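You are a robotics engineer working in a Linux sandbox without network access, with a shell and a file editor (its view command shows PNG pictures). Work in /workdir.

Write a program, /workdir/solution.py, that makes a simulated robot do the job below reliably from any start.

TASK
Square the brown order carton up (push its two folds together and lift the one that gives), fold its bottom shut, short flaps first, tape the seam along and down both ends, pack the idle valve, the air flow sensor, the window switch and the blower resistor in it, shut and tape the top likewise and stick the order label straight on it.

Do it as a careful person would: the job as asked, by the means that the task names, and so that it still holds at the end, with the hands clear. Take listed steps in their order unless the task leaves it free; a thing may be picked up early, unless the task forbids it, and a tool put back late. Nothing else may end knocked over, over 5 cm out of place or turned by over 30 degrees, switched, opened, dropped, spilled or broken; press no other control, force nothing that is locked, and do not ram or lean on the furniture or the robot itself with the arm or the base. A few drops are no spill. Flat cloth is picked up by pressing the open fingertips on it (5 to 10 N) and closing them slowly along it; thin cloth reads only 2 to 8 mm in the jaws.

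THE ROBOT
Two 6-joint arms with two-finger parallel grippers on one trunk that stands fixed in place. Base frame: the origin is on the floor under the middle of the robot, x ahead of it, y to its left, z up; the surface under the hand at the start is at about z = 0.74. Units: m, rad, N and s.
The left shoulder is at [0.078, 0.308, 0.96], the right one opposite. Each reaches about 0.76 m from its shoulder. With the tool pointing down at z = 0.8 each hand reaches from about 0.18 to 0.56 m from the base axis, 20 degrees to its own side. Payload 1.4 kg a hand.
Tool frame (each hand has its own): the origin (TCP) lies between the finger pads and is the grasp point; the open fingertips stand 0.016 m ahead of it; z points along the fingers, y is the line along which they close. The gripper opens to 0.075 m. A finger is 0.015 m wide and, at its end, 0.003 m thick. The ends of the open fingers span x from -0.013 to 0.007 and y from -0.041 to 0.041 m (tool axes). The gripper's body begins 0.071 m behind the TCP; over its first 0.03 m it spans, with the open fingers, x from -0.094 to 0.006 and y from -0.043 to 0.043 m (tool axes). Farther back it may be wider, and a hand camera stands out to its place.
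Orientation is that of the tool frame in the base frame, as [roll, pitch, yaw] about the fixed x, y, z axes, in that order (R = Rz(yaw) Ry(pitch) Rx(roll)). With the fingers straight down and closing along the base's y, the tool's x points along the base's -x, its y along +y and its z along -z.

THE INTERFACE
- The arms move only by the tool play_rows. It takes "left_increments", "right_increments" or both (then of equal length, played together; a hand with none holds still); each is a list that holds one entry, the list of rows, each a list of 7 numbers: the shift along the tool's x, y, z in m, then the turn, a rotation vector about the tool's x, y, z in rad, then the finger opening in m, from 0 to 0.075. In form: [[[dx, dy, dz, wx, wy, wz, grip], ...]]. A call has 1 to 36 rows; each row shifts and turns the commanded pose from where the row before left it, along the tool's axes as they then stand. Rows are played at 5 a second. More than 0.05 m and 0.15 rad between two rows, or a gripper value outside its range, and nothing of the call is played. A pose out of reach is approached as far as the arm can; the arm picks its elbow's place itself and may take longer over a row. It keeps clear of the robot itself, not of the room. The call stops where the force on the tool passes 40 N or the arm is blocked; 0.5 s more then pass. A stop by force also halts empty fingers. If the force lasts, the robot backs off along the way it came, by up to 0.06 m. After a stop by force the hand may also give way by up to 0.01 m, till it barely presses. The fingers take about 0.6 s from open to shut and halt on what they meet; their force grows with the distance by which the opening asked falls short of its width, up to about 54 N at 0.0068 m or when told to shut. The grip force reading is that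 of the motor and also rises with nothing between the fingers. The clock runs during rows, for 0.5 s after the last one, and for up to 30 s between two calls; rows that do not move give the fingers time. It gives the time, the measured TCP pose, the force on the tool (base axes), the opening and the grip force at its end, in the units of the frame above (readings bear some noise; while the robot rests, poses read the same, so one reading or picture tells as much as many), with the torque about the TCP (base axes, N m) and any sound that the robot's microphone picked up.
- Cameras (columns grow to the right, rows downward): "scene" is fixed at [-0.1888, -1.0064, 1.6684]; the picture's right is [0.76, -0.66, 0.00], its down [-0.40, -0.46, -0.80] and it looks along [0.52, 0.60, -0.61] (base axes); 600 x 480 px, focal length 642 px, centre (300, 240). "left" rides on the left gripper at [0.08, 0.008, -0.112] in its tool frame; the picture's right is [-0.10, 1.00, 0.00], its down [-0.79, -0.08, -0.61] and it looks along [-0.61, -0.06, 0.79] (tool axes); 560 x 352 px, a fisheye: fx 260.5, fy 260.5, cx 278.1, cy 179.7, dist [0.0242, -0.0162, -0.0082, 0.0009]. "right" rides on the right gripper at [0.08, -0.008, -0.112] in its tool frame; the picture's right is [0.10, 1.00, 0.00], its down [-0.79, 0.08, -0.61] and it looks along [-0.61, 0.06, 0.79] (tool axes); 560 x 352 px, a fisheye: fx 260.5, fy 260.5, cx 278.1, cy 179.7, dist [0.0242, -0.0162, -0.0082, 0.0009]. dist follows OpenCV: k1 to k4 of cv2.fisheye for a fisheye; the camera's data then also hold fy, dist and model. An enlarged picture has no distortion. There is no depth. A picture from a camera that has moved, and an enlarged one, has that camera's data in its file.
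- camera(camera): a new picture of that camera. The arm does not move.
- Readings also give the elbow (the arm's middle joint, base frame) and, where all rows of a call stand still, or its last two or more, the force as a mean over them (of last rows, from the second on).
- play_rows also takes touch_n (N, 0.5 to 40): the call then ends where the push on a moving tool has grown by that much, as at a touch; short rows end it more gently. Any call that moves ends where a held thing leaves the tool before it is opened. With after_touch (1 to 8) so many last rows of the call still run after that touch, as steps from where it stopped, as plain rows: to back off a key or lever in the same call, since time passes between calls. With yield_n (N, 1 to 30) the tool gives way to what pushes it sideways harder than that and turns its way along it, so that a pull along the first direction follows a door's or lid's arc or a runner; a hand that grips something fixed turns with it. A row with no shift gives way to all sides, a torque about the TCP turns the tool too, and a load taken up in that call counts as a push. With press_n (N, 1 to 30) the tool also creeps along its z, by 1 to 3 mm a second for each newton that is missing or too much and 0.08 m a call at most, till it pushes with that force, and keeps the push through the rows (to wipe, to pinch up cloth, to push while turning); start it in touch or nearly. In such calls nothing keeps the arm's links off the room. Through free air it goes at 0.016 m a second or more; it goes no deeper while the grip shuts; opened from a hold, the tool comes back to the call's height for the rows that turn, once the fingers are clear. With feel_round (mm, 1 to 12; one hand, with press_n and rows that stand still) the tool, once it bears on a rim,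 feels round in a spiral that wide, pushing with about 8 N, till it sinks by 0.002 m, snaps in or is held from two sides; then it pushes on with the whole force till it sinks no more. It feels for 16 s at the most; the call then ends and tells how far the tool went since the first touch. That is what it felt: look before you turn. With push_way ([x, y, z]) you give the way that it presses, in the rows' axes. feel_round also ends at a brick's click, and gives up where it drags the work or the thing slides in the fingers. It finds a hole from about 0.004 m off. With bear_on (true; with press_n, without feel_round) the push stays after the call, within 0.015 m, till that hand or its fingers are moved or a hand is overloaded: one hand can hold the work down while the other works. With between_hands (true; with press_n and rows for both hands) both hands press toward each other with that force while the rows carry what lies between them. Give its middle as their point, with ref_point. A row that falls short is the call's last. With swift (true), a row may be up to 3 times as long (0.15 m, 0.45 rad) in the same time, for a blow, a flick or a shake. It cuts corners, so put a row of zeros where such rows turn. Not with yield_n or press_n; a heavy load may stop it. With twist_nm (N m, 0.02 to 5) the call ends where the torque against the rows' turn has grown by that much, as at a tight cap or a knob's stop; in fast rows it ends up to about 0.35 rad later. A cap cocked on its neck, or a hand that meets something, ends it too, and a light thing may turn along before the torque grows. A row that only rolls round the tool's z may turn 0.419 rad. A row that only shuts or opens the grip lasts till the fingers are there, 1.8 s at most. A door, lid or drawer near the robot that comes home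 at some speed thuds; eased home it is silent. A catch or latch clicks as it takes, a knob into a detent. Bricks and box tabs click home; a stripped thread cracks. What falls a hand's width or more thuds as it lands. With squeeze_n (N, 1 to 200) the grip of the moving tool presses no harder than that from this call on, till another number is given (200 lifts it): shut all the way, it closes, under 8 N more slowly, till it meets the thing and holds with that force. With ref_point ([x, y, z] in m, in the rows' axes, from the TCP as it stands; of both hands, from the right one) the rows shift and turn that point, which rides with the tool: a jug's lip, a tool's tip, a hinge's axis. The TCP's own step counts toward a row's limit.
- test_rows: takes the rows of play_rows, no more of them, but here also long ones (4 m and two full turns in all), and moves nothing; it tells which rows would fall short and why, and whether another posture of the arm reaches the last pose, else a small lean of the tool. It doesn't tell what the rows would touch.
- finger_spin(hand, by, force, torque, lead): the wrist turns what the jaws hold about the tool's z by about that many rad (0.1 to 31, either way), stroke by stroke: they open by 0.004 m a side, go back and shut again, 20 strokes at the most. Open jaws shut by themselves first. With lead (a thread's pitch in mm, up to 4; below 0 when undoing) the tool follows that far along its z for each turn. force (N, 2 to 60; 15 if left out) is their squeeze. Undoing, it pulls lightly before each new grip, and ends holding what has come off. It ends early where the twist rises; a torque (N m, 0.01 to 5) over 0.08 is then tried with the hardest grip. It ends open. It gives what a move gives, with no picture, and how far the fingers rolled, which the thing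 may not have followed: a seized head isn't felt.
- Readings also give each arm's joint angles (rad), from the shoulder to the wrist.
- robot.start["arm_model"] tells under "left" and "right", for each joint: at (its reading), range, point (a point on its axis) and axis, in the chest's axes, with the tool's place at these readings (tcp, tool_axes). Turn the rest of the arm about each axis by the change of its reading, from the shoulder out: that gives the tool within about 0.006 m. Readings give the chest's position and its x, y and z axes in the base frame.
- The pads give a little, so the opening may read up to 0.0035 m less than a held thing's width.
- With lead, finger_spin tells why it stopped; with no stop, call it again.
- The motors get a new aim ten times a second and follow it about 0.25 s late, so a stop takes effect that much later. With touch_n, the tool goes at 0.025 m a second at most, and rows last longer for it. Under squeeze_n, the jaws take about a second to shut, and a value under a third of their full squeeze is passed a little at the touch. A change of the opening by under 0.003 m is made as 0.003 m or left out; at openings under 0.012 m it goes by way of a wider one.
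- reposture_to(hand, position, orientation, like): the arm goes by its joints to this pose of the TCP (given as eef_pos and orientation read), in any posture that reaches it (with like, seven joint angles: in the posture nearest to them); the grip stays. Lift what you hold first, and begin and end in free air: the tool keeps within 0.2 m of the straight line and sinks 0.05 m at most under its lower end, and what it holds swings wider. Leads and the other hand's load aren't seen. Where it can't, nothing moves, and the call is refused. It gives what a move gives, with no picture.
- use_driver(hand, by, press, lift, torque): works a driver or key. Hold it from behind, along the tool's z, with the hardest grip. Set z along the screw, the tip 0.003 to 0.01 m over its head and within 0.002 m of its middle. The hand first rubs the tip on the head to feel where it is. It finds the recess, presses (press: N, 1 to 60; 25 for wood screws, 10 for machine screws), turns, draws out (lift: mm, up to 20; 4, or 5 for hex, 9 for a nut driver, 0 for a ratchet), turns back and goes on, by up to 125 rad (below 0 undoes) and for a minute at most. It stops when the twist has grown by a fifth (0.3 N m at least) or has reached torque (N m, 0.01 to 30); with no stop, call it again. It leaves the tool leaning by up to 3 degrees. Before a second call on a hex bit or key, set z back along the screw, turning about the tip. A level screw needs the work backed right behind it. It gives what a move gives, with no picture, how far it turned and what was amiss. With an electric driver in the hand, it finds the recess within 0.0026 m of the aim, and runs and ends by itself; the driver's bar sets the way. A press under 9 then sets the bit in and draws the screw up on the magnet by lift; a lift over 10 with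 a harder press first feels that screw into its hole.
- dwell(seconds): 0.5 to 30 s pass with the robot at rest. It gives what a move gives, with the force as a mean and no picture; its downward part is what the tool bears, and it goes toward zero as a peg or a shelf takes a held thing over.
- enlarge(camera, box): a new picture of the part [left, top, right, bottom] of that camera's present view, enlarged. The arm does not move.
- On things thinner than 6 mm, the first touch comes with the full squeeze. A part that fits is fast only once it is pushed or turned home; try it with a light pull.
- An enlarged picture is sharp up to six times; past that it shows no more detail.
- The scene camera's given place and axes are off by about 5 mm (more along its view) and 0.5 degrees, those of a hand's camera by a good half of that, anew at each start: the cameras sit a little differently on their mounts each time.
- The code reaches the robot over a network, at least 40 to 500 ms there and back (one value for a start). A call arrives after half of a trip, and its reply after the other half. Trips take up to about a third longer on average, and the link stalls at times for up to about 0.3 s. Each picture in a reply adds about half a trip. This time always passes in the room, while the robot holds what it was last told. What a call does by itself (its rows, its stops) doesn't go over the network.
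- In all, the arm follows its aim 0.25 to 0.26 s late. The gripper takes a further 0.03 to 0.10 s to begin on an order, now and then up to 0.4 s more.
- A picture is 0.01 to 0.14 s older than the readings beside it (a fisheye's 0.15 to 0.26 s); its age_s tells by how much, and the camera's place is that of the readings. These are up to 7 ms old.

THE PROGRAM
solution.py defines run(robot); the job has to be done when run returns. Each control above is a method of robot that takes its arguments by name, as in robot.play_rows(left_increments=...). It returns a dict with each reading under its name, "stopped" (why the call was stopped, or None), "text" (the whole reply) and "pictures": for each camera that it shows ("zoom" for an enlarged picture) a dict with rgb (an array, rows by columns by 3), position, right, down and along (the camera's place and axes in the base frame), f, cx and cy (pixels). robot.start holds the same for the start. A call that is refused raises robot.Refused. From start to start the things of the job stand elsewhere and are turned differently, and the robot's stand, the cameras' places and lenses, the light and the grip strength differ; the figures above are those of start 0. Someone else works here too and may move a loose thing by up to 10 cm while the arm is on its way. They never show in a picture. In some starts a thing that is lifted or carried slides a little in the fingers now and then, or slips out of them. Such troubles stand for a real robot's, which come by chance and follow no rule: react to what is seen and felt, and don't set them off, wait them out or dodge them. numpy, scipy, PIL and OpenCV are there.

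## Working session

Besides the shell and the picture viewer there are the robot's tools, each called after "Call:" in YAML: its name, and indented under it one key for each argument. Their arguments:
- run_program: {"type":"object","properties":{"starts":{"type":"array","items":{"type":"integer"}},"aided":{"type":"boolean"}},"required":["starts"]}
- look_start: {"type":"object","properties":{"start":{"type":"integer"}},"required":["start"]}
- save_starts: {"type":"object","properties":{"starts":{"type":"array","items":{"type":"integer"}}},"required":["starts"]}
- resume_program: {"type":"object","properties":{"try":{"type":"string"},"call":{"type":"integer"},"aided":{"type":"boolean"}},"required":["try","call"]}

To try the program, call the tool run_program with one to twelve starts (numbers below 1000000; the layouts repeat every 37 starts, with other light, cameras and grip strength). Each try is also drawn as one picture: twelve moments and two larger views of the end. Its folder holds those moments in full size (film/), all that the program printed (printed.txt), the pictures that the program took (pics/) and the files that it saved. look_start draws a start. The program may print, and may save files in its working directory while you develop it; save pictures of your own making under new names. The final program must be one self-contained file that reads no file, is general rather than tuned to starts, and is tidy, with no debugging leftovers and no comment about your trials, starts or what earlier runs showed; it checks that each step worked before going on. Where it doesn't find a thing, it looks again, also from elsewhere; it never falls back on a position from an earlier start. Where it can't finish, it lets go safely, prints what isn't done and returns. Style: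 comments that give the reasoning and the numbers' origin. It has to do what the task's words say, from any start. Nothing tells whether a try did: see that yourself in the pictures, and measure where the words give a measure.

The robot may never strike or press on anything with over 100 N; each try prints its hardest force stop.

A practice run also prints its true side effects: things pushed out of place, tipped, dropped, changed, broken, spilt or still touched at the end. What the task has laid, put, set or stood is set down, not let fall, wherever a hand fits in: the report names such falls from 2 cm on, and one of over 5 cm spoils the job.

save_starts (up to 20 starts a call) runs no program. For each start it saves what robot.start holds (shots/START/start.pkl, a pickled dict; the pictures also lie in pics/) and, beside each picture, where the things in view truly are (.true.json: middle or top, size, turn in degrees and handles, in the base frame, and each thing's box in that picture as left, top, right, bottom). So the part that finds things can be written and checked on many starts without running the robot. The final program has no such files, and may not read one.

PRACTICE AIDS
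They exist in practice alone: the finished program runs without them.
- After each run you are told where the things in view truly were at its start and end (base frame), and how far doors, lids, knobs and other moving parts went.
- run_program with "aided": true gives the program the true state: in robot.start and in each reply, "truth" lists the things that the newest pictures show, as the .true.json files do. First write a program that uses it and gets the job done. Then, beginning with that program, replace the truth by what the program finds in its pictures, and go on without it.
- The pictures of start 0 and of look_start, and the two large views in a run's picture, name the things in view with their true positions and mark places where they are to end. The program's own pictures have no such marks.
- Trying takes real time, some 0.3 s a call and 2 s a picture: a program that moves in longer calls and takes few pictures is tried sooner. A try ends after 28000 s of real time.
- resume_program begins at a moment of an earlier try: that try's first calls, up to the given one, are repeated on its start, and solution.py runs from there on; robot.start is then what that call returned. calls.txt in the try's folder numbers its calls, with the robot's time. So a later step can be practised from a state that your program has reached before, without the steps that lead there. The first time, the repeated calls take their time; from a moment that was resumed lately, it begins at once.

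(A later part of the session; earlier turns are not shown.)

View /workdir/runs/103_start118/film.png

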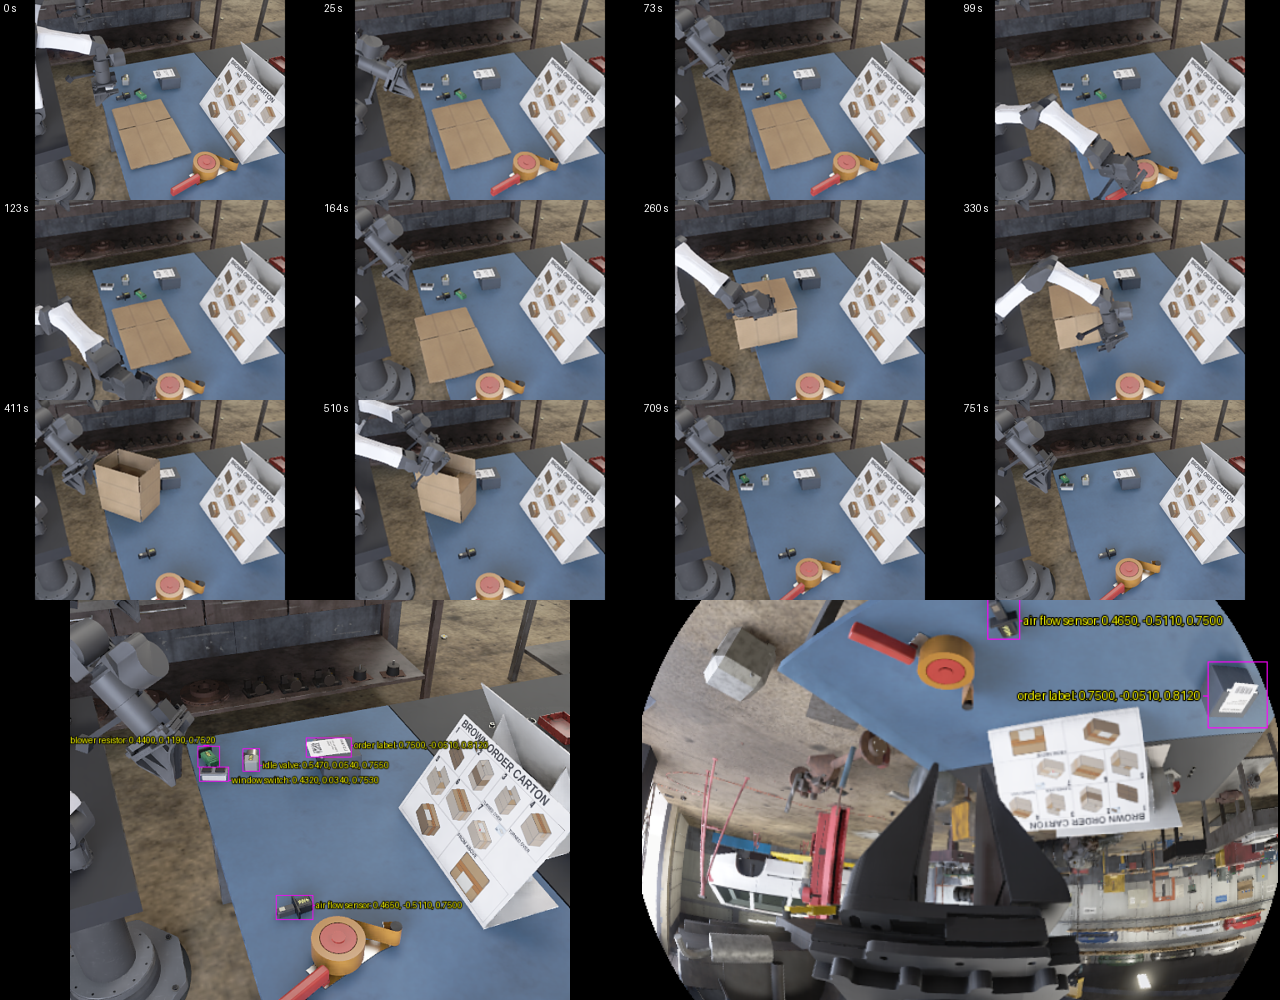

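```bash
cd /workdir; cp -r dev tmp/dev_ctx17; wc -c dev/mods/*.py 2>/dev/null || wc -c dev/m_*.py; cat dev/go.sh
```

```text
  9058 dev/m_arm.py
  3970 dev/m_body.py
 10574 dev/m_carry.py
  3323 dev/m_carton.py
  9597 dev/m_erect.py
  6973 dev/m_eyes.py
 13472 dev/m_find.py
  8488 dev/m_fold.py
  1451 dev/m_job.py
  5930 dev/m_kin.py
  8704 dev/m_label.py
 10605 dev/m_pack.py
 11612 dev/m_plan.py
  8642 dev/m_shove.py
 18261 dev/m_tape.py
  2575 dev/m_things.py
  8025 dev/m_view.py
141260 total
#!/bin/bash
# go.sh 'settings' : build the dev program
cd /workdir; echo "$1" | dev/mk.sh $(cat dev/mods) x_run
```

```bash
cd /workdir; cat dev/m_plan.py
```

```text
# ------------------------------------------------------------------ choosing poses and ways

def grid(*values):
    return np.stack(np.meshgrid(*values, indexing="ij"), -1).reshape(-1, len(values)).astype(float)


def over(excess, tolerance):
    """A cost that is 0 without excess and 1 at the tolerance."""
    return (np.maximum(excess, 0) / tolerance) ** 2


def attitudes(side, point, leans=range(-30, 81, 10), swings=range(-45, 46, 15), rolls=range(-105, 106, 15)):
    """Tool orientations near a point: leaning away from the shoulder, swung to the side and rolled (degrees)."""
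    lean, swing, roll = grid(leans, swings, rolls).T
    q = np.stack([heading(point - FOOT[side]) + 0 * lean, 0 * lean, 0 * lean, 180 - lean, swing, roll], -1)
    return forward(side, np.radians(q))[:, :3, :3]


def rise(R, normal):
    """By how many degrees the shut fingers rise from a face that their tips touch."""
    return np.degrees(np.arcsin((unit(RIDGE_WAY) @ np.swapaxes(R, -1, -2) @ normal).min(-1)))


def slippery(R, normal):
    """A cost: fingertips that meet a face with their straight edge foremost slide on it."""
    return over(-R[:, :, 0] @ normal - 0.1, 0.25)


def poking(point, R, normal):
    """Tool poses that put the foremost corner of the shut fingertips on a point of a face."""
    corners = RIDGE_START @ np.swapaxes(R, 1, 2)
    return pose(point - corners[np.arange(len(R)), (corners @ normal).argmin(1)], R)


def swept(side, way, *load):
    """The balls (x, y, z, radius) that an arm fills on its way."""
    centres, radii = body_balls(side, inverse(side, np.array(way))[0], 0.022, *load)
    return np.c_[centres.reshape(-1, 3), np.tile(radii, len(way))]


def other(side):
    return LEFT if side == RIGHT else RIGHT


class Planner(Arms):
    """Arms that know what stands round them."""

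    def __init__(self, robot):
        super().__init__(robot)
        self.table = 0.74
        self.solids = {"trunk": TRUNK}

    def boxes(self, *without):
        """All solids but these, given by name or as boxes."""
        return [box for name, boxes in self.solids.items() for box in boxes if name not in without and box not in without]

    def gaps(self, side, q, boxes, opening=None, alone=False, load=None):
        """The centre of each ball of the arm and how clear it is of the table, the boxes and the other arm."""
        arm, mate = self.arm[side], self.arm[other(side)]
        load = arm.load if load is None else load
        centres, radii = body_balls(side, q, arm.grip if opening is None else opening, load)
        free = centres[..., 2] - self.table
        for box in boxes:
            free = np.minimum(free, box.distance(centres))
        # The hand and its load may also meet their own upper arm, whose balls come last.
        riding = len(FINGER) * 2 + len(PALM) + len(load)
        own = length(centres[..., :riding, None, :] - centres[..., None, -4:, :]) - radii[-4:]
        free[..., :riding] = np.minimum(free[..., :riding], own.min(-1))
        if not alone:
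            balls, sizes = body_balls(mate.side, mate.q, mate.grip, mate.load)
            free = np.minimum(free, (cdist(centres.reshape(-1, 3), balls) - sizes).min(-1).reshape(free.shape))
        return centres, free - radii

    def strain(self, side, poses, boxes, touching=2, **how):
        """Joint angles, and a cost that passes 1 as a joint nears its limit or a ball, but the first few, a box."""
        q, room = inverse(side, poses)
        cost = over(0.2 - room, 0.12) + 100 * (room < 0)
        near = room > -0.1
        free = self.gaps(side, q[near], boxes, **how)[1][:, touching:]
        cost[near] += ((np.maximum(0.025 - free, 0) / 0.018) ** 3).max(-1)
        return q, cost

    def choose(self, side, steps, boxes=None, liking=None, **how):
        """One pose from each step's options, so that the whole way is easy, clear and smooth. Gives its worst cost too."""
        total = before = None
        trail = []
        for k, options in enumerate(steps):
            q, cost = self.strain(side, options, boxes[k] if boxes else self.boxes(), **how)
            cost = cost + (liking[k] if liking else 0)
            keep = np.argsort(cost)[:400]
            q, cost = q[keep], cost[keep]
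            onward = np.zeros((len(q), 1)) if k == 0 else total + 3 * cdist(q, before, "sqeuclidean")
            trail.append((options[keep], cost, onward.argmin(1)))
            total, before = cost + onward.min(1), q
        way, worst, index = [], 0, total.argmin()
        for options, cost, came_from in trail[::-1]:
            way, worst, index = [options[index]] + way, max(worst, cost[index]), came_from[index]
        return way, worst

    def easiest(self, side, options, moves, boxes, liking=0, **how):
        """The option that is best at its worst when it is carried through these moves, and that cost."""
        costs = np.zeros(len(options))
        for k, move in enumerate(moves):
            hopeful = np.argsort(costs + liking)[:600 if k else None]
            costs[np.setdiff1d(np.arange(len(costs)), hopeful)] = np.inf
            costs[hopeful] = np.maximum(costs[hopeful], self.strain(side, move @ options[hopeful], boxes, **how)[1])
        return options[(costs + liking).argmin()], (costs + liking).min()

    def beside(self, side, options, lift, boxes, opening, taken):
        """The easiest of these poses, reached from that high above, that keeps off the balls taken by the other arm."""
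        q, cost = self.strain(side, options, boxes, touching=4, opening=opening, alone=True)
        cost += self.strain(side, pose(lift * Z) @ options, boxes, touching=4, opening=opening, alone=True)[1]
        good = np.argsort(cost)[:2500]
        centres, radii = body_balls(side, q[good], opening)
        free = (cdist(centres.reshape(-1, 3), taken[:, :3]) - taken[:, 3]).min(1).reshape(len(good), -1) - radii
        cost = cost[good] + (np.maximum(0.04 - free.min(1), 0) / 0.025) ** 3 + (1 + options[good, 2, 2])
        note(self, side, [options[good[cost.argmin()]]], [cost.min(), 1000 + 1000 * free.min(1)[cost.argmin()]])
        return options[good[cost.argmin()]]

    def route(self, side, goal, opening):
        """A clear joint path: the shortest way through a cloud of postures, checked link by link."""
        arm, boxes = self.arm[side], self.boxes()
        ends = np.array([arm.q, goal])
        opening = max(opening, arm.grip)
        end_centres, end_free = self.gaps(side, ends, boxes, opening)

        def link(a, b, step):
            return np.linspace(a, b, 2 + int(np.abs((b - a) * SWEEP).max() / step))

        def clear(a, b, margin):
            # The ends may lie close to something, so the margin opens like a funnel from them.
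            centres, free = self.gaps(side, link(a, b, 0.008), boxes, opening)
            funnel = (end_free[:, None] + 0.2 * length(centres - end_centres[:, None])).min(0)
            return (free > np.minimum(margin, funnel - 0.004)).all()

        random = np.random.default_rng(0)
        tools = forward(side, ends)[random.integers(2, size=150)]
        away = random.uniform((-0.1, -0.1, 0), (0.06, 0.1, 0.25), (150, 3)) - 0.05 * tools[:, :3, 2]
        backed, room = inverse(side, pose(away * random.uniform(0.2, 1, (150, 1))) @ tools)
        loose = ends[0] + random.uniform(size=(150, 1)) * (goal - ends[0]) + random.normal(0, 0.35, (150, 6))
        raised = [q - (0, shoulder, 0, 0, 0, 0) for q in np.linspace(*ends, 5) for shoulder in (0.2, 0.4, 0.6, 0.8)]
        # A long way over something is found sooner among few postures.
        clouds = [np.vstack([backed[room > 0.03][:count], np.clip(more, LOW + 0.1, HIGH - 0.1)]) for count, more in ((150, loose), (12, raised))]
        for margin, cloud in product((0.03, 0.015, 0.005), clouds):
            nodes = np.array([*ends, *(q for q in cloud if clear(q, q, margin))]) if not clear(*ends, margin) else ends
            lengths = cdist(nodes * SWEEP, nodes * SWEEP) + 0.02
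            for _ in range(300):
                before = dijkstra(lengths, indices=0, return_predecessors=True)[1]
                if before[1] < 0:
                    break
                chain = [1]
                while chain[0]:
                    chain.insert(0, before[chain[0]])
                links = list(zip(chain, chain[1:]))
                blocked = [pair for pair in links if not clear(*nodes[list(pair)], margin)]
                if not blocked:
                    return [q for pair in links for q in [*link(*nodes[list(pair)], 0.03)[1:], nodes[pair[1]]]]
                for pair in blocked:
                    lengths[pair] = 0
        raise Missed("the %s arm finds no clear way" % side)

    def go(self, side, T, opening=None):
        """Through free air to a pose. The jaws shut only half way there, or they could catch again what they have let go."""
        arm = self.arm[side]
        opening = arm.grip if opening is None else opening
        goal, room = inverse(side, T)
        if room < -0.05:
            raise Missed("the %s arm cannot reach" % side)
        path = self.route(side, np.clip(goal, LOW, HIGH), opening)
        openings = np.where(np.arange(len(path) + 1) < len(path) / 2, max(opening, arm.grip), opening)
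        self.play({side: path}, push={side: 0 * Z}, grip={side: openings})
        if apart(arm.tool, T)[0] > 0.05:
            raise Missed("the %s arm is blocked on its way" % side)

    def go_both(self, poses):
        """With shut jaws. The arm whose goal is the clearer of the other arm goes first."""
        room = {side: self.gaps(side, inverse(side, T)[0], [], 0)[1][6:].min() for side, T in poses.items()}
        first = max(room, key=room.get)
        if room[first] < 0.02:
            self.make_room(first)
        for side in (first, other(first)):
            self.go(side, poses[side], 0)

    def park(self, side):
        """Drawn in and turned outward, high above the table."""
        T = forward(side, np.radians([-5 if side == LEFT else -35, -15, 85, 75, 0, 0]))
        if apart(T, self.arm[side].aim)[0] > 0.01:
            self.go(side, T)

    def make_room(self, side):
        self.park(other(side))

    def set_down(self, side, way):
        """Down along these poses, open just enough, and back."""
        arm = self.arm[side]
        self.go(side, way[0])
        self.settle(side, within=0.003)
        self.line({side: way[1:]}, pace=0.008)
        trace(self, side, 'down %.4f' % arm.gap)
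        if arm.tool[2, 3] > way[-1][2, 3] + 0.03:
            self.line({side: way[-2::-1]}, pace=0.014)
            raise Missed("something is in the way")
        arm.empty()
        self.stay([side])
        self.set_grip(side, min(max(arm.gap, 0.04) + 0.016, OPEN))
        self.line({side: way[-2::-1]}, pace=0.014)

    def let_go(self):
        """After a mishap: stop pushing, draw the hands up, put back what they still hold, and park them."""
        for side, arm in self.arm.items():
            if not (arm.holding and len(arm.load)):
                arm.empty()
                self.set_grip(side, min(arm.gap + 0.02, OPEN), push={side: 0 * Z})
            with suppress(Failed):
                self.line({side: pose(0.04 * Z - 0.02 * arm.aim[:3, 2]) @ arm.aim}, pace=0.008, push={side: 0 * Z})
        for side in SIDES + SIDES:            # the first may have to wait for the second
            with suppress(Failed):
                if self.arm[side].holding:
                    self.set_down(side, [pose(z * Z) @ self.arm[side].taken_at for z in (0.05, 0)])
                self.arm[side].empty()
                self.park(side)
```

```bash
cd /workdir; cat dev/m_erect.py; cat dev/m_job.py
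```

```text
# ------------------------------------------------------------------ squaring the carton up

# The hinges of the lower and of the raised fold, in the flat carton's frame. It gapes by 2 degrees, which gives a push
# only 3.5 mm of leverage, and each millimetre that a fingertip bears beside a hinge takes half a millimetre of that away.
FOLDS = np.array([[-LONG / 2, 0, 0.003], [LONG / 2 + SHORT, 0, 0.0105]])
FLAT = np.array([(LONG + SHORT) / 2, WALL / 2 + FLAP, 0.012])      # half its length, half its width, and its height
FLAT_TOP = pose((SHORT / 2, 0, FLAT[2]))


def prodding(flat, fold, higher=0.0):
    """Tool poses with one finger on the table and a corner of the other on a fold, and how unlike the best one each is."""
    inward = -np.sign(fold[0])
    tilt, aside, twist, turned = grid(range(20, 51, 5), range(-55, 56, 5), range(-40, 41, 10), (1, -1)).T
    pointing = inward * np.tan(np.radians(tilt))[:, None] * X + np.tan(np.radians(aside))[:, None] * Y - Z
    R = frame_zy(pointing, turned[:, None] * arm_plane(np.radians(twist))[0])
    corners = RIDGE_START @ np.swapaxes(R, 1, 2)
    corners = np.take_along_axis(corners, np.argsort(-inward * corners[..., :1], 1), 1)
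    behind = np.concatenate([corners[:, 1:] - corners[:, :1], RIDGE_WAY @ np.swapaxes(R, 1, 2)], 1)
    sharp = np.degrees(np.arctan2(-inward * behind[..., 0], np.abs(behind[..., 2]))).min(1)
    parting = inward * turned[:, None] * R[:, :, 1]
    opening = (fold[2] + higher + np.minimum(behind[:, :3, 2].min(1), 0)) / np.maximum(parting[:, 2], 0.01)
    liking = (np.maximum(12 - sharp, 0) / 12) ** 2 + (aside / 100) ** 2 + (twist / 80) ** 2 + (np.minimum(opening, 0) / 0.002) ** 2
    good = (liking < 1.5) & (parting[:, 2] > 0.25)
    tips = corners[:, 0] + parting * opening[:, None] / 2
    return (flat @ pose(fold + higher * Z - tips, R))[good], liking[good]


def fold_arc(flat, angle, radius=SHORT):
    """How the fold that gives has moved when the carton has opened by that angle."""
    return pose(flat[:3, :3] @ (rot(Y, -angle) @ (radius * X) - SHORT * X))


class Erecting(Shoving):

    def plan_opening(self, flat, higher=0.0):
        """The hand that lifts, its pose on the raised fold, the other's pose on the lower fold, and the cost."""
        along = flat[:3, 0]
        lifter, boxes = RIGHT if along[1] < 0.3 else LEFT, self.boxes("carton")
        options, liking = prodding(flat, FOLDS[0])
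        stop, first = self.easiest(other(lifter), options, [pose(-0.008 * along), pose(0.03 * Z - 0.01 * along)], boxes, liking,
                                   touching=4, opening=0, alone=True)
        options, liking = prodding(flat, FOLDS[1], higher)
        lift, second = self.easiest(lifter, options, [fold_arc(flat, angle) for angle in (90, 45, 136)] + [pose(0.01 * along)], boxes, liking,
                                    touching=4, opening=0.015, alone=True)
        # It cannot rise under the arms' beam. Leaning over, its wall hangs 44 degrees above the table beyond the lower fold.
        wall = at(flat @ pose(FOLDS[0], rot(Y, -136)), grid(np.linspace(0.04, SHORT, 6), np.linspace(-1, 1, 7) * FLAT[1], [0]))
        rising = Box(flat @ FLAT_TOP @ pose(0.06 * Z), -FLAT, FLAT).points()
        room = min(TRUNK[0].distance(rising).min() - 0.015, *(box.distance(wall).min() for box in boxes))
        return lifter, lift, stop, max(first, second) + over(0.015 - room, 0.01)

    def look_for_flat(self):
        points, views = at(self.flat @ FLAT_TOP, Box.SIGNS * FLAT * 1.2), []
        for side in SIDES:
            self.park(side)
        for again in range(3):
            views += [self.look_at(side, points, 0.42, again) for side in SIDES]
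            with suppress(Failed):
                return self.find_flat(views)
        raise Failed("the flat carton is not in sight")

    def clear_flat(self):
        """Drag the flat carton to where both hands get at its folds."""
        card, hands = Box(pose(), -FLAT, FLAT * (1, 1, 0)), Box(pose(), (-FLAT[0] - 0.04, -0.03, 0), (FLAT[0] + 0.04, 0.02, 0))
        for attempt in range(8):
            top = self.flat @ FLAT_TOP
            yaw = heading(top[:3, 0])
            places = all_standing(np.arange(0.36, 0.55, 0.025), np.arange(-0.45, 0, 0.025), np.clip(yaw, (-100, -115), (-80, -70)), top[2, 3])
            places = places[self.room_round(places, card, 0.07) > 0.012]
            costs = over(0.05 - self.room_round(places, hands, 1), 0.04) + 10 * remoteness(places, top)
            goal = self.better_place(top, places[np.argsort(costs)[:50:2]], lambda place: self.plan_opening(place @ inv(FLAT_TOP))[3], 1.3 + 0.2 * attempt)
            if goal is None:
                return
            # 40 degrees at a time keep the two hands side by side.
            frames = np.array([between(top, goal, t) for t in np.linspace(0, 0.7 / max(apart(top, goal)[1], 0.7), 5)])
            spots = np.array([(-0.04, 0.1, -0.002), (-0.04, -0.1, -0.002)]) @ frames[2, :3, :3]
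            self.drag(dict(zip(SIDES, at_each(frames, spots).swapaxes(0, 1))), 6, self.boxes("carton"))
            self.flat = frames[-1] @ inv(FLAT_TOP)
            self.solids["carton"] = flat_boxes(self.flat)
            self.look_for_flat()
            print('  flat now', (self.flat @ FLAT_TOP)[:2, 3].round(3), round(heading(self.flat[:3, 0])))

    def square_up(self):
        """The hands' height is known to a millimetre or two, so a fold that does not give is tried lower and higher."""
        for higher in (0, -0.0015, 0.0015, -0.0007, 0.0007, -0.003, 0.003, 0):
            self.clear_flat()
            try:
                if self.open_carton(higher):
                    return self.find_carton(shear=6)
            except Failed as trouble:
                print("MISSED", trouble)
                self.let_go()
            self.look_for_flat()
        raise Failed("the carton does not open")

    def open_carton(self, higher=0.0):
        """One fingertip stands behind the lower fold. The other pushes the raised fold towards it and lifts it.
        Tells whether the fold gave."""
        along = self.flat[:3, 0]
        flat = pose(-0.005 * along) @ self.flat            # where it will lie once it is pushed up to the first fingertip
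        lifter, lift, stop, cost = self.plan_opening(flat, higher)
        stopper = other(lifter)
        note(self, lifter, [lift], [cost]); note(self, stopper, [stop], [cost])

        def push(angle, force):
            """Gives how much farther apart the fingertips stay than the folds would be."""
            inward = flat[:3, :3] @ rot(Y, -0.45 * angle) @ -X
            self.line({lifter: fold_arc(flat, angle) @ lift, stopper: stop}, pace=0.004 if angle < 20 else 0.01, rest=3 * (angle < 10),
                      push={lifter: force * inward, stopper: 0.65 * force * along - 0.2 * force * Z})
            trace(self, stopper, angle, 1); trace(self, lifter, angle)
            lifting, stopping = (self.arm[side].tip - at(self.arm[side].aim, TIP) for side in (lifter, stopper))
            return (lifting - stopping) @ along

        self.go_both({lifter: pose(0.014 * along + 0.03 * Z) @ lift, stopper: pose(0.03 * Z) @ stop})
        self.set_grip(lifter, 2 * (at(lift, RIDGE_START)[:, 2].min() - self.table) / abs(lift[2, 1]), 1)
        self.settle(*SIDES)
        self.line({stopper: stop, lifter: pose(0.014 * along) @ lift}, pace=0.006, push=dict.fromkeys(SIDES, -Z))
        self.line({lifter: lift}, pace=0.004)
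        print('gap', self.arm[lifter].grip, self.arm[lifter].gap); trace(self, lifter, 'in', 1)
        # The fold gives from about 10 N on. The arms bend by some 6 mm; more, and a fingertip has slipped off.
        gave = push(0, 7) > -0.016
        if gave:
            for angle, force in ((0, 11), (6, 13), (7, 20), (16, 15)):
                push(angle, force)
            # If the carton has risen flat instead, its folds are now 0.024 farther apart.
            gave = -0.02 < push(40, 7) < 0.003
        if not gave:
            self.line({lifter: pose(0.004 * Z) @ lift, stopper: stop}, pace=0.008, push={lifter: -3 * along, stopper: -Z})
            self.line({lifter: [pose(0.012 * along + z * Z) @ lift for z in (0.004, 0.04)], stopper: [stop, pose(0.04 * Z) @ stop]},
                      pace=0.008, push=dict.fromkeys(SIDES, 0 * Z))
            return False
        for angle in (60, 80):
            push(angle, 6)
        self.lean_over(lifter, lift, flat, 136, 25)
        return True

    def lean_over(self, side, groove, flat, until, seconds):
        """The corners spring back by some 45 degrees, so the carton is held leaning that far past square.
        The fingertip bears down on it, or it would slide away instead."""
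        def on_top(angle):
            return pose(0.003 * Z - 0.01 * flat[:3, 0]) @ fold_arc(flat, angle) @ groove

        self.line({side: on_top(85)}, pace=0.004, push={side: -9 * Z})
        self.line({other(side): pose(0.03 * Z - 0.01 * flat[:3, 0]) @ self.arm[other(side)].aim}, pace=0.01, push={other(side): 0 * Z})
        self.solids["carton"] = [Box(flat, (-0.12, -0.14, 0), (0.15, 0.14, 0.18))]
        self.make_room(side)
        trace(self, side, 85)
        self.line({side: [on_top(angle) for angle in np.linspace(95, until, 5)]}, pace=0.01, push={side: -3 * Z})
        self.wait(seconds)
        trace(self, side, until)
        self.line({side: [on_top(angle) for angle in np.linspace(until, 105, 4)] + [pose(0.035 * Z) @ on_top(95)]}, pace=0.012, push={side: 0 * Z})
        self.expect(Carton(flat @ pose((0, -WALL / 2, (SHORT + CARD) / 2), rot(X, 90)), WALL + FLAP))

# ------------------------------------------------------------------ the job

class Job(Labelling):

    def steps(self):
        return [("finding the things", self.find_all), ("making room", self.clear_gun), ("squaring the carton up", self.square_up),
                ("standing it up", self.stand_up), ("folding the bottom", self.fold_flaps), ("taping the bottom", self.tape_seam), ("turning it over", self.turn_upright),
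                ("packing the parts", self.pack), ("folding the top", self.fold_flaps), ("taping the top", self.tape_seam),
                ("putting the tape gun back", self.return_gun), ("laying the label on", self.stick_label),
                ("pressing the label down", self.smooth_label)]

    def persist(self, step):
        """After a mishap: let go, look at the carton, and go on with the step from how things then stand."""
        for _ in range(6):
            try:
                return step()
            except Missed as trouble:
                print('MISSED', trouble)
                self.let_go()
                if self.carton:
                    self.find_carton()
        step()


def run(robot):
    job = Job(robot)
    steps = job.steps()
    try:
        while steps:
            job.persist(steps[0][1])
            del steps[0]
    except (Failed, robot.Refused) as trouble:
        print("Stopped, because %s. Not done: %s." % (trouble, ", ".join(name for name, _ in steps)))
    job.let_go()
```

```bash
cd /workdir; cat dev/m_find.py
```

```text
# ------------------------------------------------------------------ finding the things

CELL = 0.004
GROUND = np.stack(np.meshgrid(np.arange(0.1, 1.1, CELL), np.arange(-1, 0.7, CELL), 0, indexing="ij"), -1)[:, :, 0]


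def fused(views, stuff, height):
    """What the views say, from -1 to 1, about each cell of a level sheet. Near and steep views count most."""
    points, total, weight = GROUND + height * Z, 0, 1e-3
    for view in views:
        way = points - view.frame[:3, 3]
        evidence = view.sample(view.evidence(stuff), points) * (way[..., 2] / length(way) ** 2) ** 2
        total, weight = total + evidence, weight + np.abs(evidence)
    return total / weight


def blobs(mask, thinnest):
    """The cells of each connected patch, the largest first."""
    size = int(thinnest / CELL) | 1
    mask = cv2.morphologyEx(np.uint8(mask), cv2.MORPH_OPEN, cv2.getStructuringElement(cv2.MORPH_ELLIPSE, (size, size)))
    count, labels = cv2.connectedComponents(mask, connectivity=4)
    return sorted((GROUND[labels == k][:, :2] for k in range(1, count)), key=len, reverse=True)


def rectangle(cells):
    """Middle, heading of the longer side, and both sides of the tightest rectangle."""
    middle, sides, angle = cv2.minAreaRect(np.float32(cells))
    return np.array([*middle, angle + 90 * (sides[0] < sides[1])]), np.sort(sides)[::-1]


def likest(found, sides, name):
    """The patch that is most like a rectangle with these sides."""
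    misfits = [length(rectangle(cells)[1] / sides - 1) for cells in found]
    if min(misfits, default=1) > 0.45:
        raise Failed("the %s is not in sight" % name)
    return found[np.argmin(misfits)]


def within(outline, points):
    """How far points lie inside a convex outline that runs anticlockwise."""
    inward = unit(np.roll(outline, -1, 0) - outline) @ [[0, 1], [-1, 0]]
    return (points[..., :2] @ inward.T - dot(outline, inward)).min(-1)


class Finding(Seeing):

    outline = carton = None                   # the table's outline, and the carton once it is open
    taped, packed = False, 0                  # the bottom, and how many parts

    def look(self, side):
        view = super().look(side)
        if self.outline is not None:
            view.mark_table(self.outline, self.table)
        return view

    def find_all(self):
        views = self.survey()
        self.find_table(views)
        self.find_flat(views, level=0.008)
        self.find_sheet(views)
        self.find_gun(views)
        self.find_label(views)
        self.gun_home = self.gun
        if not self.find_parts(views, 4) and not self.look_for_parts(4, self.parts + [self.label]):
            raise Failed("not all four parts are in sight")

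    def expect(self, carton):
        self.carton, self.solids["carton"] = carton, carton.boxes()

    def view_carton(self, again):
        """Pictures from each hand that has the carton in sight; a free hand goes to look if none has it whole."""
        points = np.vstack(corners_of(self.solids["carton"]))
        shares = {side: self.share_seen(side, arm.aim[None], points)[0] for side, arm in self.arm.items() if not arm.push.any()}
        views = []
        if again or max(shares.values()) < 0.8:
            side = RIGHT if again % 2 and not len(self.arm[RIGHT].load) or LEFT not in shares else LEFT
            views.append(self.look_at(side, points, 0.38, again))
            del shares[side]
        return views + [self.look(side) for side in shares if shares[side] > 0.4]

    def fit_carton(self, patches, carton, shear):
        for spread in ((0.012, 0.012, 4, shear), (0.05, 0.05, 15, shear), (0.006, 0.006, 3, shear)):
            change, match = fit(patches, lambda *move: corners_of(carton.moved(*move).boxes()), np.zeros(4), spread)
            carton = carton.moved(*change)
            if match > 0.95 and length(change[:2]) < 0.025:
                break
        return sum(patch.under(corners_of(carton.boxes())).sum() for patch in patches), match, carton

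    def gapes(self, views, carton):
        """For a carton just turned over: 1 if its opening is as unevenly lit as an inside (by 0.3 and more), -1 if as evenly as a wall."""
        opening = at(carton.frame, grid(np.linspace(-0.1, 0.1, 20), np.linspace(-0.065, 0.065, 14), [-carton.height]))
        lights = [view.sample(np.where(view.hidden, np.nan, view.light), opening[None], np.nan) for view in views]
        spreads = [np.ptp(np.nanpercentile(light, (15, 85))) for light in lights if np.isfinite(light).sum() > 60]
        return np.clip((max(spreads, default=0.2) - 0.2) / 0.1, -1, 1) * (carton.frame[2, 2] < -0.5)

    def find_carton(self, rivals=(), shear=2.5, **folded):
        """Put right where the carton stands and, till its flaps hold it, how far it is out of square. Rivals are other ways it may be.
        Gives how well its tape is seen, from -1 to 1."""
        self.carton.folded.update(folded)
        if self.taped or self.carton.folded[LEFT] >= 45:
            shear = self.carton.shear = 0
        self.solids["carton"] = [box for carton in (self.carton, *rivals) for box in carton.boxes()]
        for again in range(5):
            views = self.view_carton(again)
            for view in views:
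                view.hide_boxes(self.boxes("carton", "sheet", "trunk"), nearer=length(self.carton.middle - view.frame[:3, 3]) + 0.08)
            patches = patches_of(views, "card", self.carton.middle, 0.25)
            fits = [self.fit_carton(patches, carton, shear) for carton in (self.carton, *rivals)]
            # Its outline is much the same whichever side it lies on, but its tape and its opening tell.
            strips = [Patch(view, "tape", self.carton.middle, 0.25) for view in views if min(self.carton.folded.values()) == 90]

            def tape(carton, ends):
                return np.concatenate([[0], *(strip.under(carton.tape(strip.frame[:3, 3], ends)) for strip in strips)])

            scores = np.array([area * (1 + 0.06 * self.gapes(views, carton)) + tape(carton, False).sum() + 2 * tape(carton, True).sum()
                               for area, _, carton in fits])
            best = scores.argmax() if scores.max() > scores[0] + 0.012 * abs(fits[0][0]) else 0
            _, match, carton = fits[best]
            seen(self, views, carton, match); (rivals or strips) and print('  rivals', [(round(f[0]), round(float(self.gapes(views, f[2])), 1), round(tape(f[2], 0).sum()), round(tape(f[2], 1).sum()), round(float(agreement(tape(f[2], 0))), 2)) for f in fits])
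            if match > 0.88 - 0.04 * again:
                self.expect(carton)
                return agreement(tape(carton, False))
        raise Failed("the carton does not stand as it should")

    def find_table(self, views):
        blue = [cells for cells in blobs(fused(views, "thing", self.table) < -0.6, 0.03) if len(cells) * CELL ** 2 > 0.02]
        if not blue:
            raise Failed("the table is not in sight")
        self.outline = cv2.approxPolyDP(cv2.convexHull(np.float32(np.vstack(blue))), 0.008, True)[:, 0]
        self.on_table = within(self.outline, GROUND) > 0.004
        for view in views:
            view.mark_table(self.outline, self.table)

    def find_flat(self, views, level=0.0):
        """The flat carton, and from it the table's height where the views allow that."""
        cells = likest(blobs((fused(views, "card", self.table + 0.01) > 0.3) & self.on_table, 0.1), (0.41, 0.27), "flat carton")
        guess = np.r_[rectangle(cells)[0], self.table]
        # The dark slots between the flaps lie 0.035 from the middle, away from the fold that gives.
        slots = grid(np.arange(-0.045, -0.025, 0.001), (-0.11, -0.09, -0.07, 0.07, 0.09, 0.11), [0.012]).reshape(-1, 6, 3)
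        contrast = np.array([[np.ptp(view.sample(np.where(view.hidden, np.nan, view.light), at(standing(*guess), slots * (way, 1, 1)), np.nan), 0)
                              for view in views] for way in (1, -1)])
        guess[2] += 180 * (np.nanmedian(contrast[1]) > np.nanmedian(contrast[0]))
        found, _ = fit(patches_of(views, "card", guess[[0, 1, 3]], 0.27, 8),
                       lambda *place: corners_of(flat_boxes(standing(*place) @ pose(-SHORT / 2 * X))), guess, (0.006, 0.006, 1.5, level))
        self.table, self.flat = found[3], standing(*found) @ pose(-SHORT / 2 * X)
        self.solids["carton"] = flat_boxes(self.flat)

    def find_sheet(self, views):
        white = blobs((fused(views, "paper", self.table + 0.01) > 0.5) & self.on_table, 0.02)
        if not white:
            raise Failed("the instruction sheet is not in sight")
        # Its foot is the longest edge that faces the robot.
        hull = cv2.approxPolyDP(cv2.convexHull(np.float32(white[0])), 0.015, True)[:, 0]
        edges = np.roll(hull, -1, 0) - hull
        k = edges[:, 1].argmin()
        foot = standing(*(hull[k] + edges[k] / 2), heading(edges[k]) + 90, self.table)
        found, _ = fit(patches_of(views, "paper", at(foot, (0.07, 0, 0.13)), 0.3),
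                       lambda *place: corners_of(sheet_boxes(foot @ standing(*place, 0))[:1]), np.zeros(3), (0.01, 0.02, 2))
        self.solids["sheet"] = sheet_boxes(foot @ standing(*found, 0))

    def find_gun(self, views):
        """The roll's hub is the broadest red thing on the table, and what is red beside that is the handle."""
        height = self.table + GUN_HALF
        for view in views:
            view.hide_boxes(self.solids["sheet"][:1] + self.solids["carton"])
        roll = GROUND[self.on_table][cv2.blur(fused(views, "red", height + GUN_HALF), (15, 15))[self.on_table].argmax(), :2]
        red = roll - GROUND[fused(views, "red", height) > 0.3][:, :2]
        yaw = heading(red[np.abs(length(red) - 0.14) < 0.055].sum(0)) - 11
        guess = np.r_[roll - (rot(Z, yaw) @ ROLL)[:2], yaw]
        found, match = fit(patches_of(views, "gun", (*guess[:2], height), 0.19),
                           lambda *place: [at(standing(*place, height), solid) for solid in GUN_SHAPE], guess, (0.012, 0.012, 6))
        seen_gun(self, views, match, standing(*found, height))
        if match < 0.6:
            raise Failed("the tape gun is not in sight")
        self.expect_gun(standing(*found, height))

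    def expect_gun(self, gun):
        self.gun, self.solids["gun"] = gun, gun_boxes(gun)

    def find_label(self, views):
        height = self.table + FEEDER_HEIGHT
        guess = rectangle(likest(blobs((fused(views, "paper", height) > 0) & self.on_table, 0.04), LABEL[:2], "label"))[0]
        found, _ = fit(patches_of(views, "paper", (*guess[:2], height), 0.1),
                       lambda *place: [Box(standing(*place, height), -LABEL / 2, LABEL / 2).corners()], guess, (0.004, 0.004, 3))
        # The feeder hands the label out towards the worker.
        self.label = standing(*found[:2], wrap(found[2], 180), height)
        self.solids["feeder"] = feeder_boxes(self.label)

    def expect_parts(self, parts):
        self.parts, self.solids["parts"] = list(parts), [*map(part_box, parts)]

    def find_parts(self, views, count, region=True):
        """Whatever else lies on that region of the table and has a part's size. Tells whether there are that many."""
        height, found = self.table + PART[2] / 2, []
        known = self.boxes("trunk", "parts")
        for view in views:
            view.hide_boxes(known + [Box(self.label, -LABEL / 2, LABEL / 2)])
        clear = np.min([box.distance(GROUND + height * Z) for box in known], 0) > 0.008
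        for cells in blobs((fused(views, "part", height) > 0.4) & self.on_table & clear & region, 0.012):
            sides = rectangle(cells)[1]
            if 0.0006 < len(cells) * CELL ** 2 < 0.009 and (sides > (0.04, 0.016)).all() and min(length(cells[0] - FOOT[side][:2]) for side in SIDES) < 0.85:
                # Two parts that nearly touch make one patch.
                shares = cv2.kmeans(np.float32(cells), 1 + int(sides[0] > 0.105), None, (cv2.TERM_CRITERIA_MAX_ITER, 20, 0), 3,
                                    cv2.KMEANS_PP_CENTERS)[1][:, 0]
                for own in (cells[shares == k] for k in set(shares)):
                    found.append(self.fit_part(views, standing(*own.mean(0), heading(np.linalg.eigh(np.cov(own.T))[1][:, 1]), self.table)))
        seen_parts(self, views, found)
        self.expect_parts([part for part, match in sorted(found, key=lambda fitted: -fitted[1])[:count] if match > 0.2])
        return len(self.parts) == count

    def look_for_parts(self, count, near):
        """Ever wider round the places where parts were last known to be."""
        points = at_each(np.array(near), 0.07 * Box.SIGNS[::2] * (1, 1, 0)).reshape(-1, 3) * (1, 1, 0) + self.table * Z
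        views, away = [], length(GROUND[:, :, None, :2] - np.array(near)[:, :2, 3]).min(-1)
        for again in range(6):
            views.append(self.look_at(SIDES[again % 3 == 2], points, 0.4, again, self.boxes("trunk", "parts", "sheet", "gun")))
            if self.find_parts(views, count, away < 0.2 + 0.1 * again):
                return True
        return False

    def fit_part(self, views, guess, turned=12):
        found, match = fit(patches_of(views, "part", at(guess, PART[2] / 2 * Z), 0.075),
                           lambda x, y, yaw, *size: [part_box(guess @ standing(x, y, yaw, 0), size).corners()],
                           np.r_[0, 0, 0, PART - 0.01 * Y], (0.004, 0.004, turned, 0.002, 0.005, 0.002))
        return guess @ standing(*found[:3], 0), match
```

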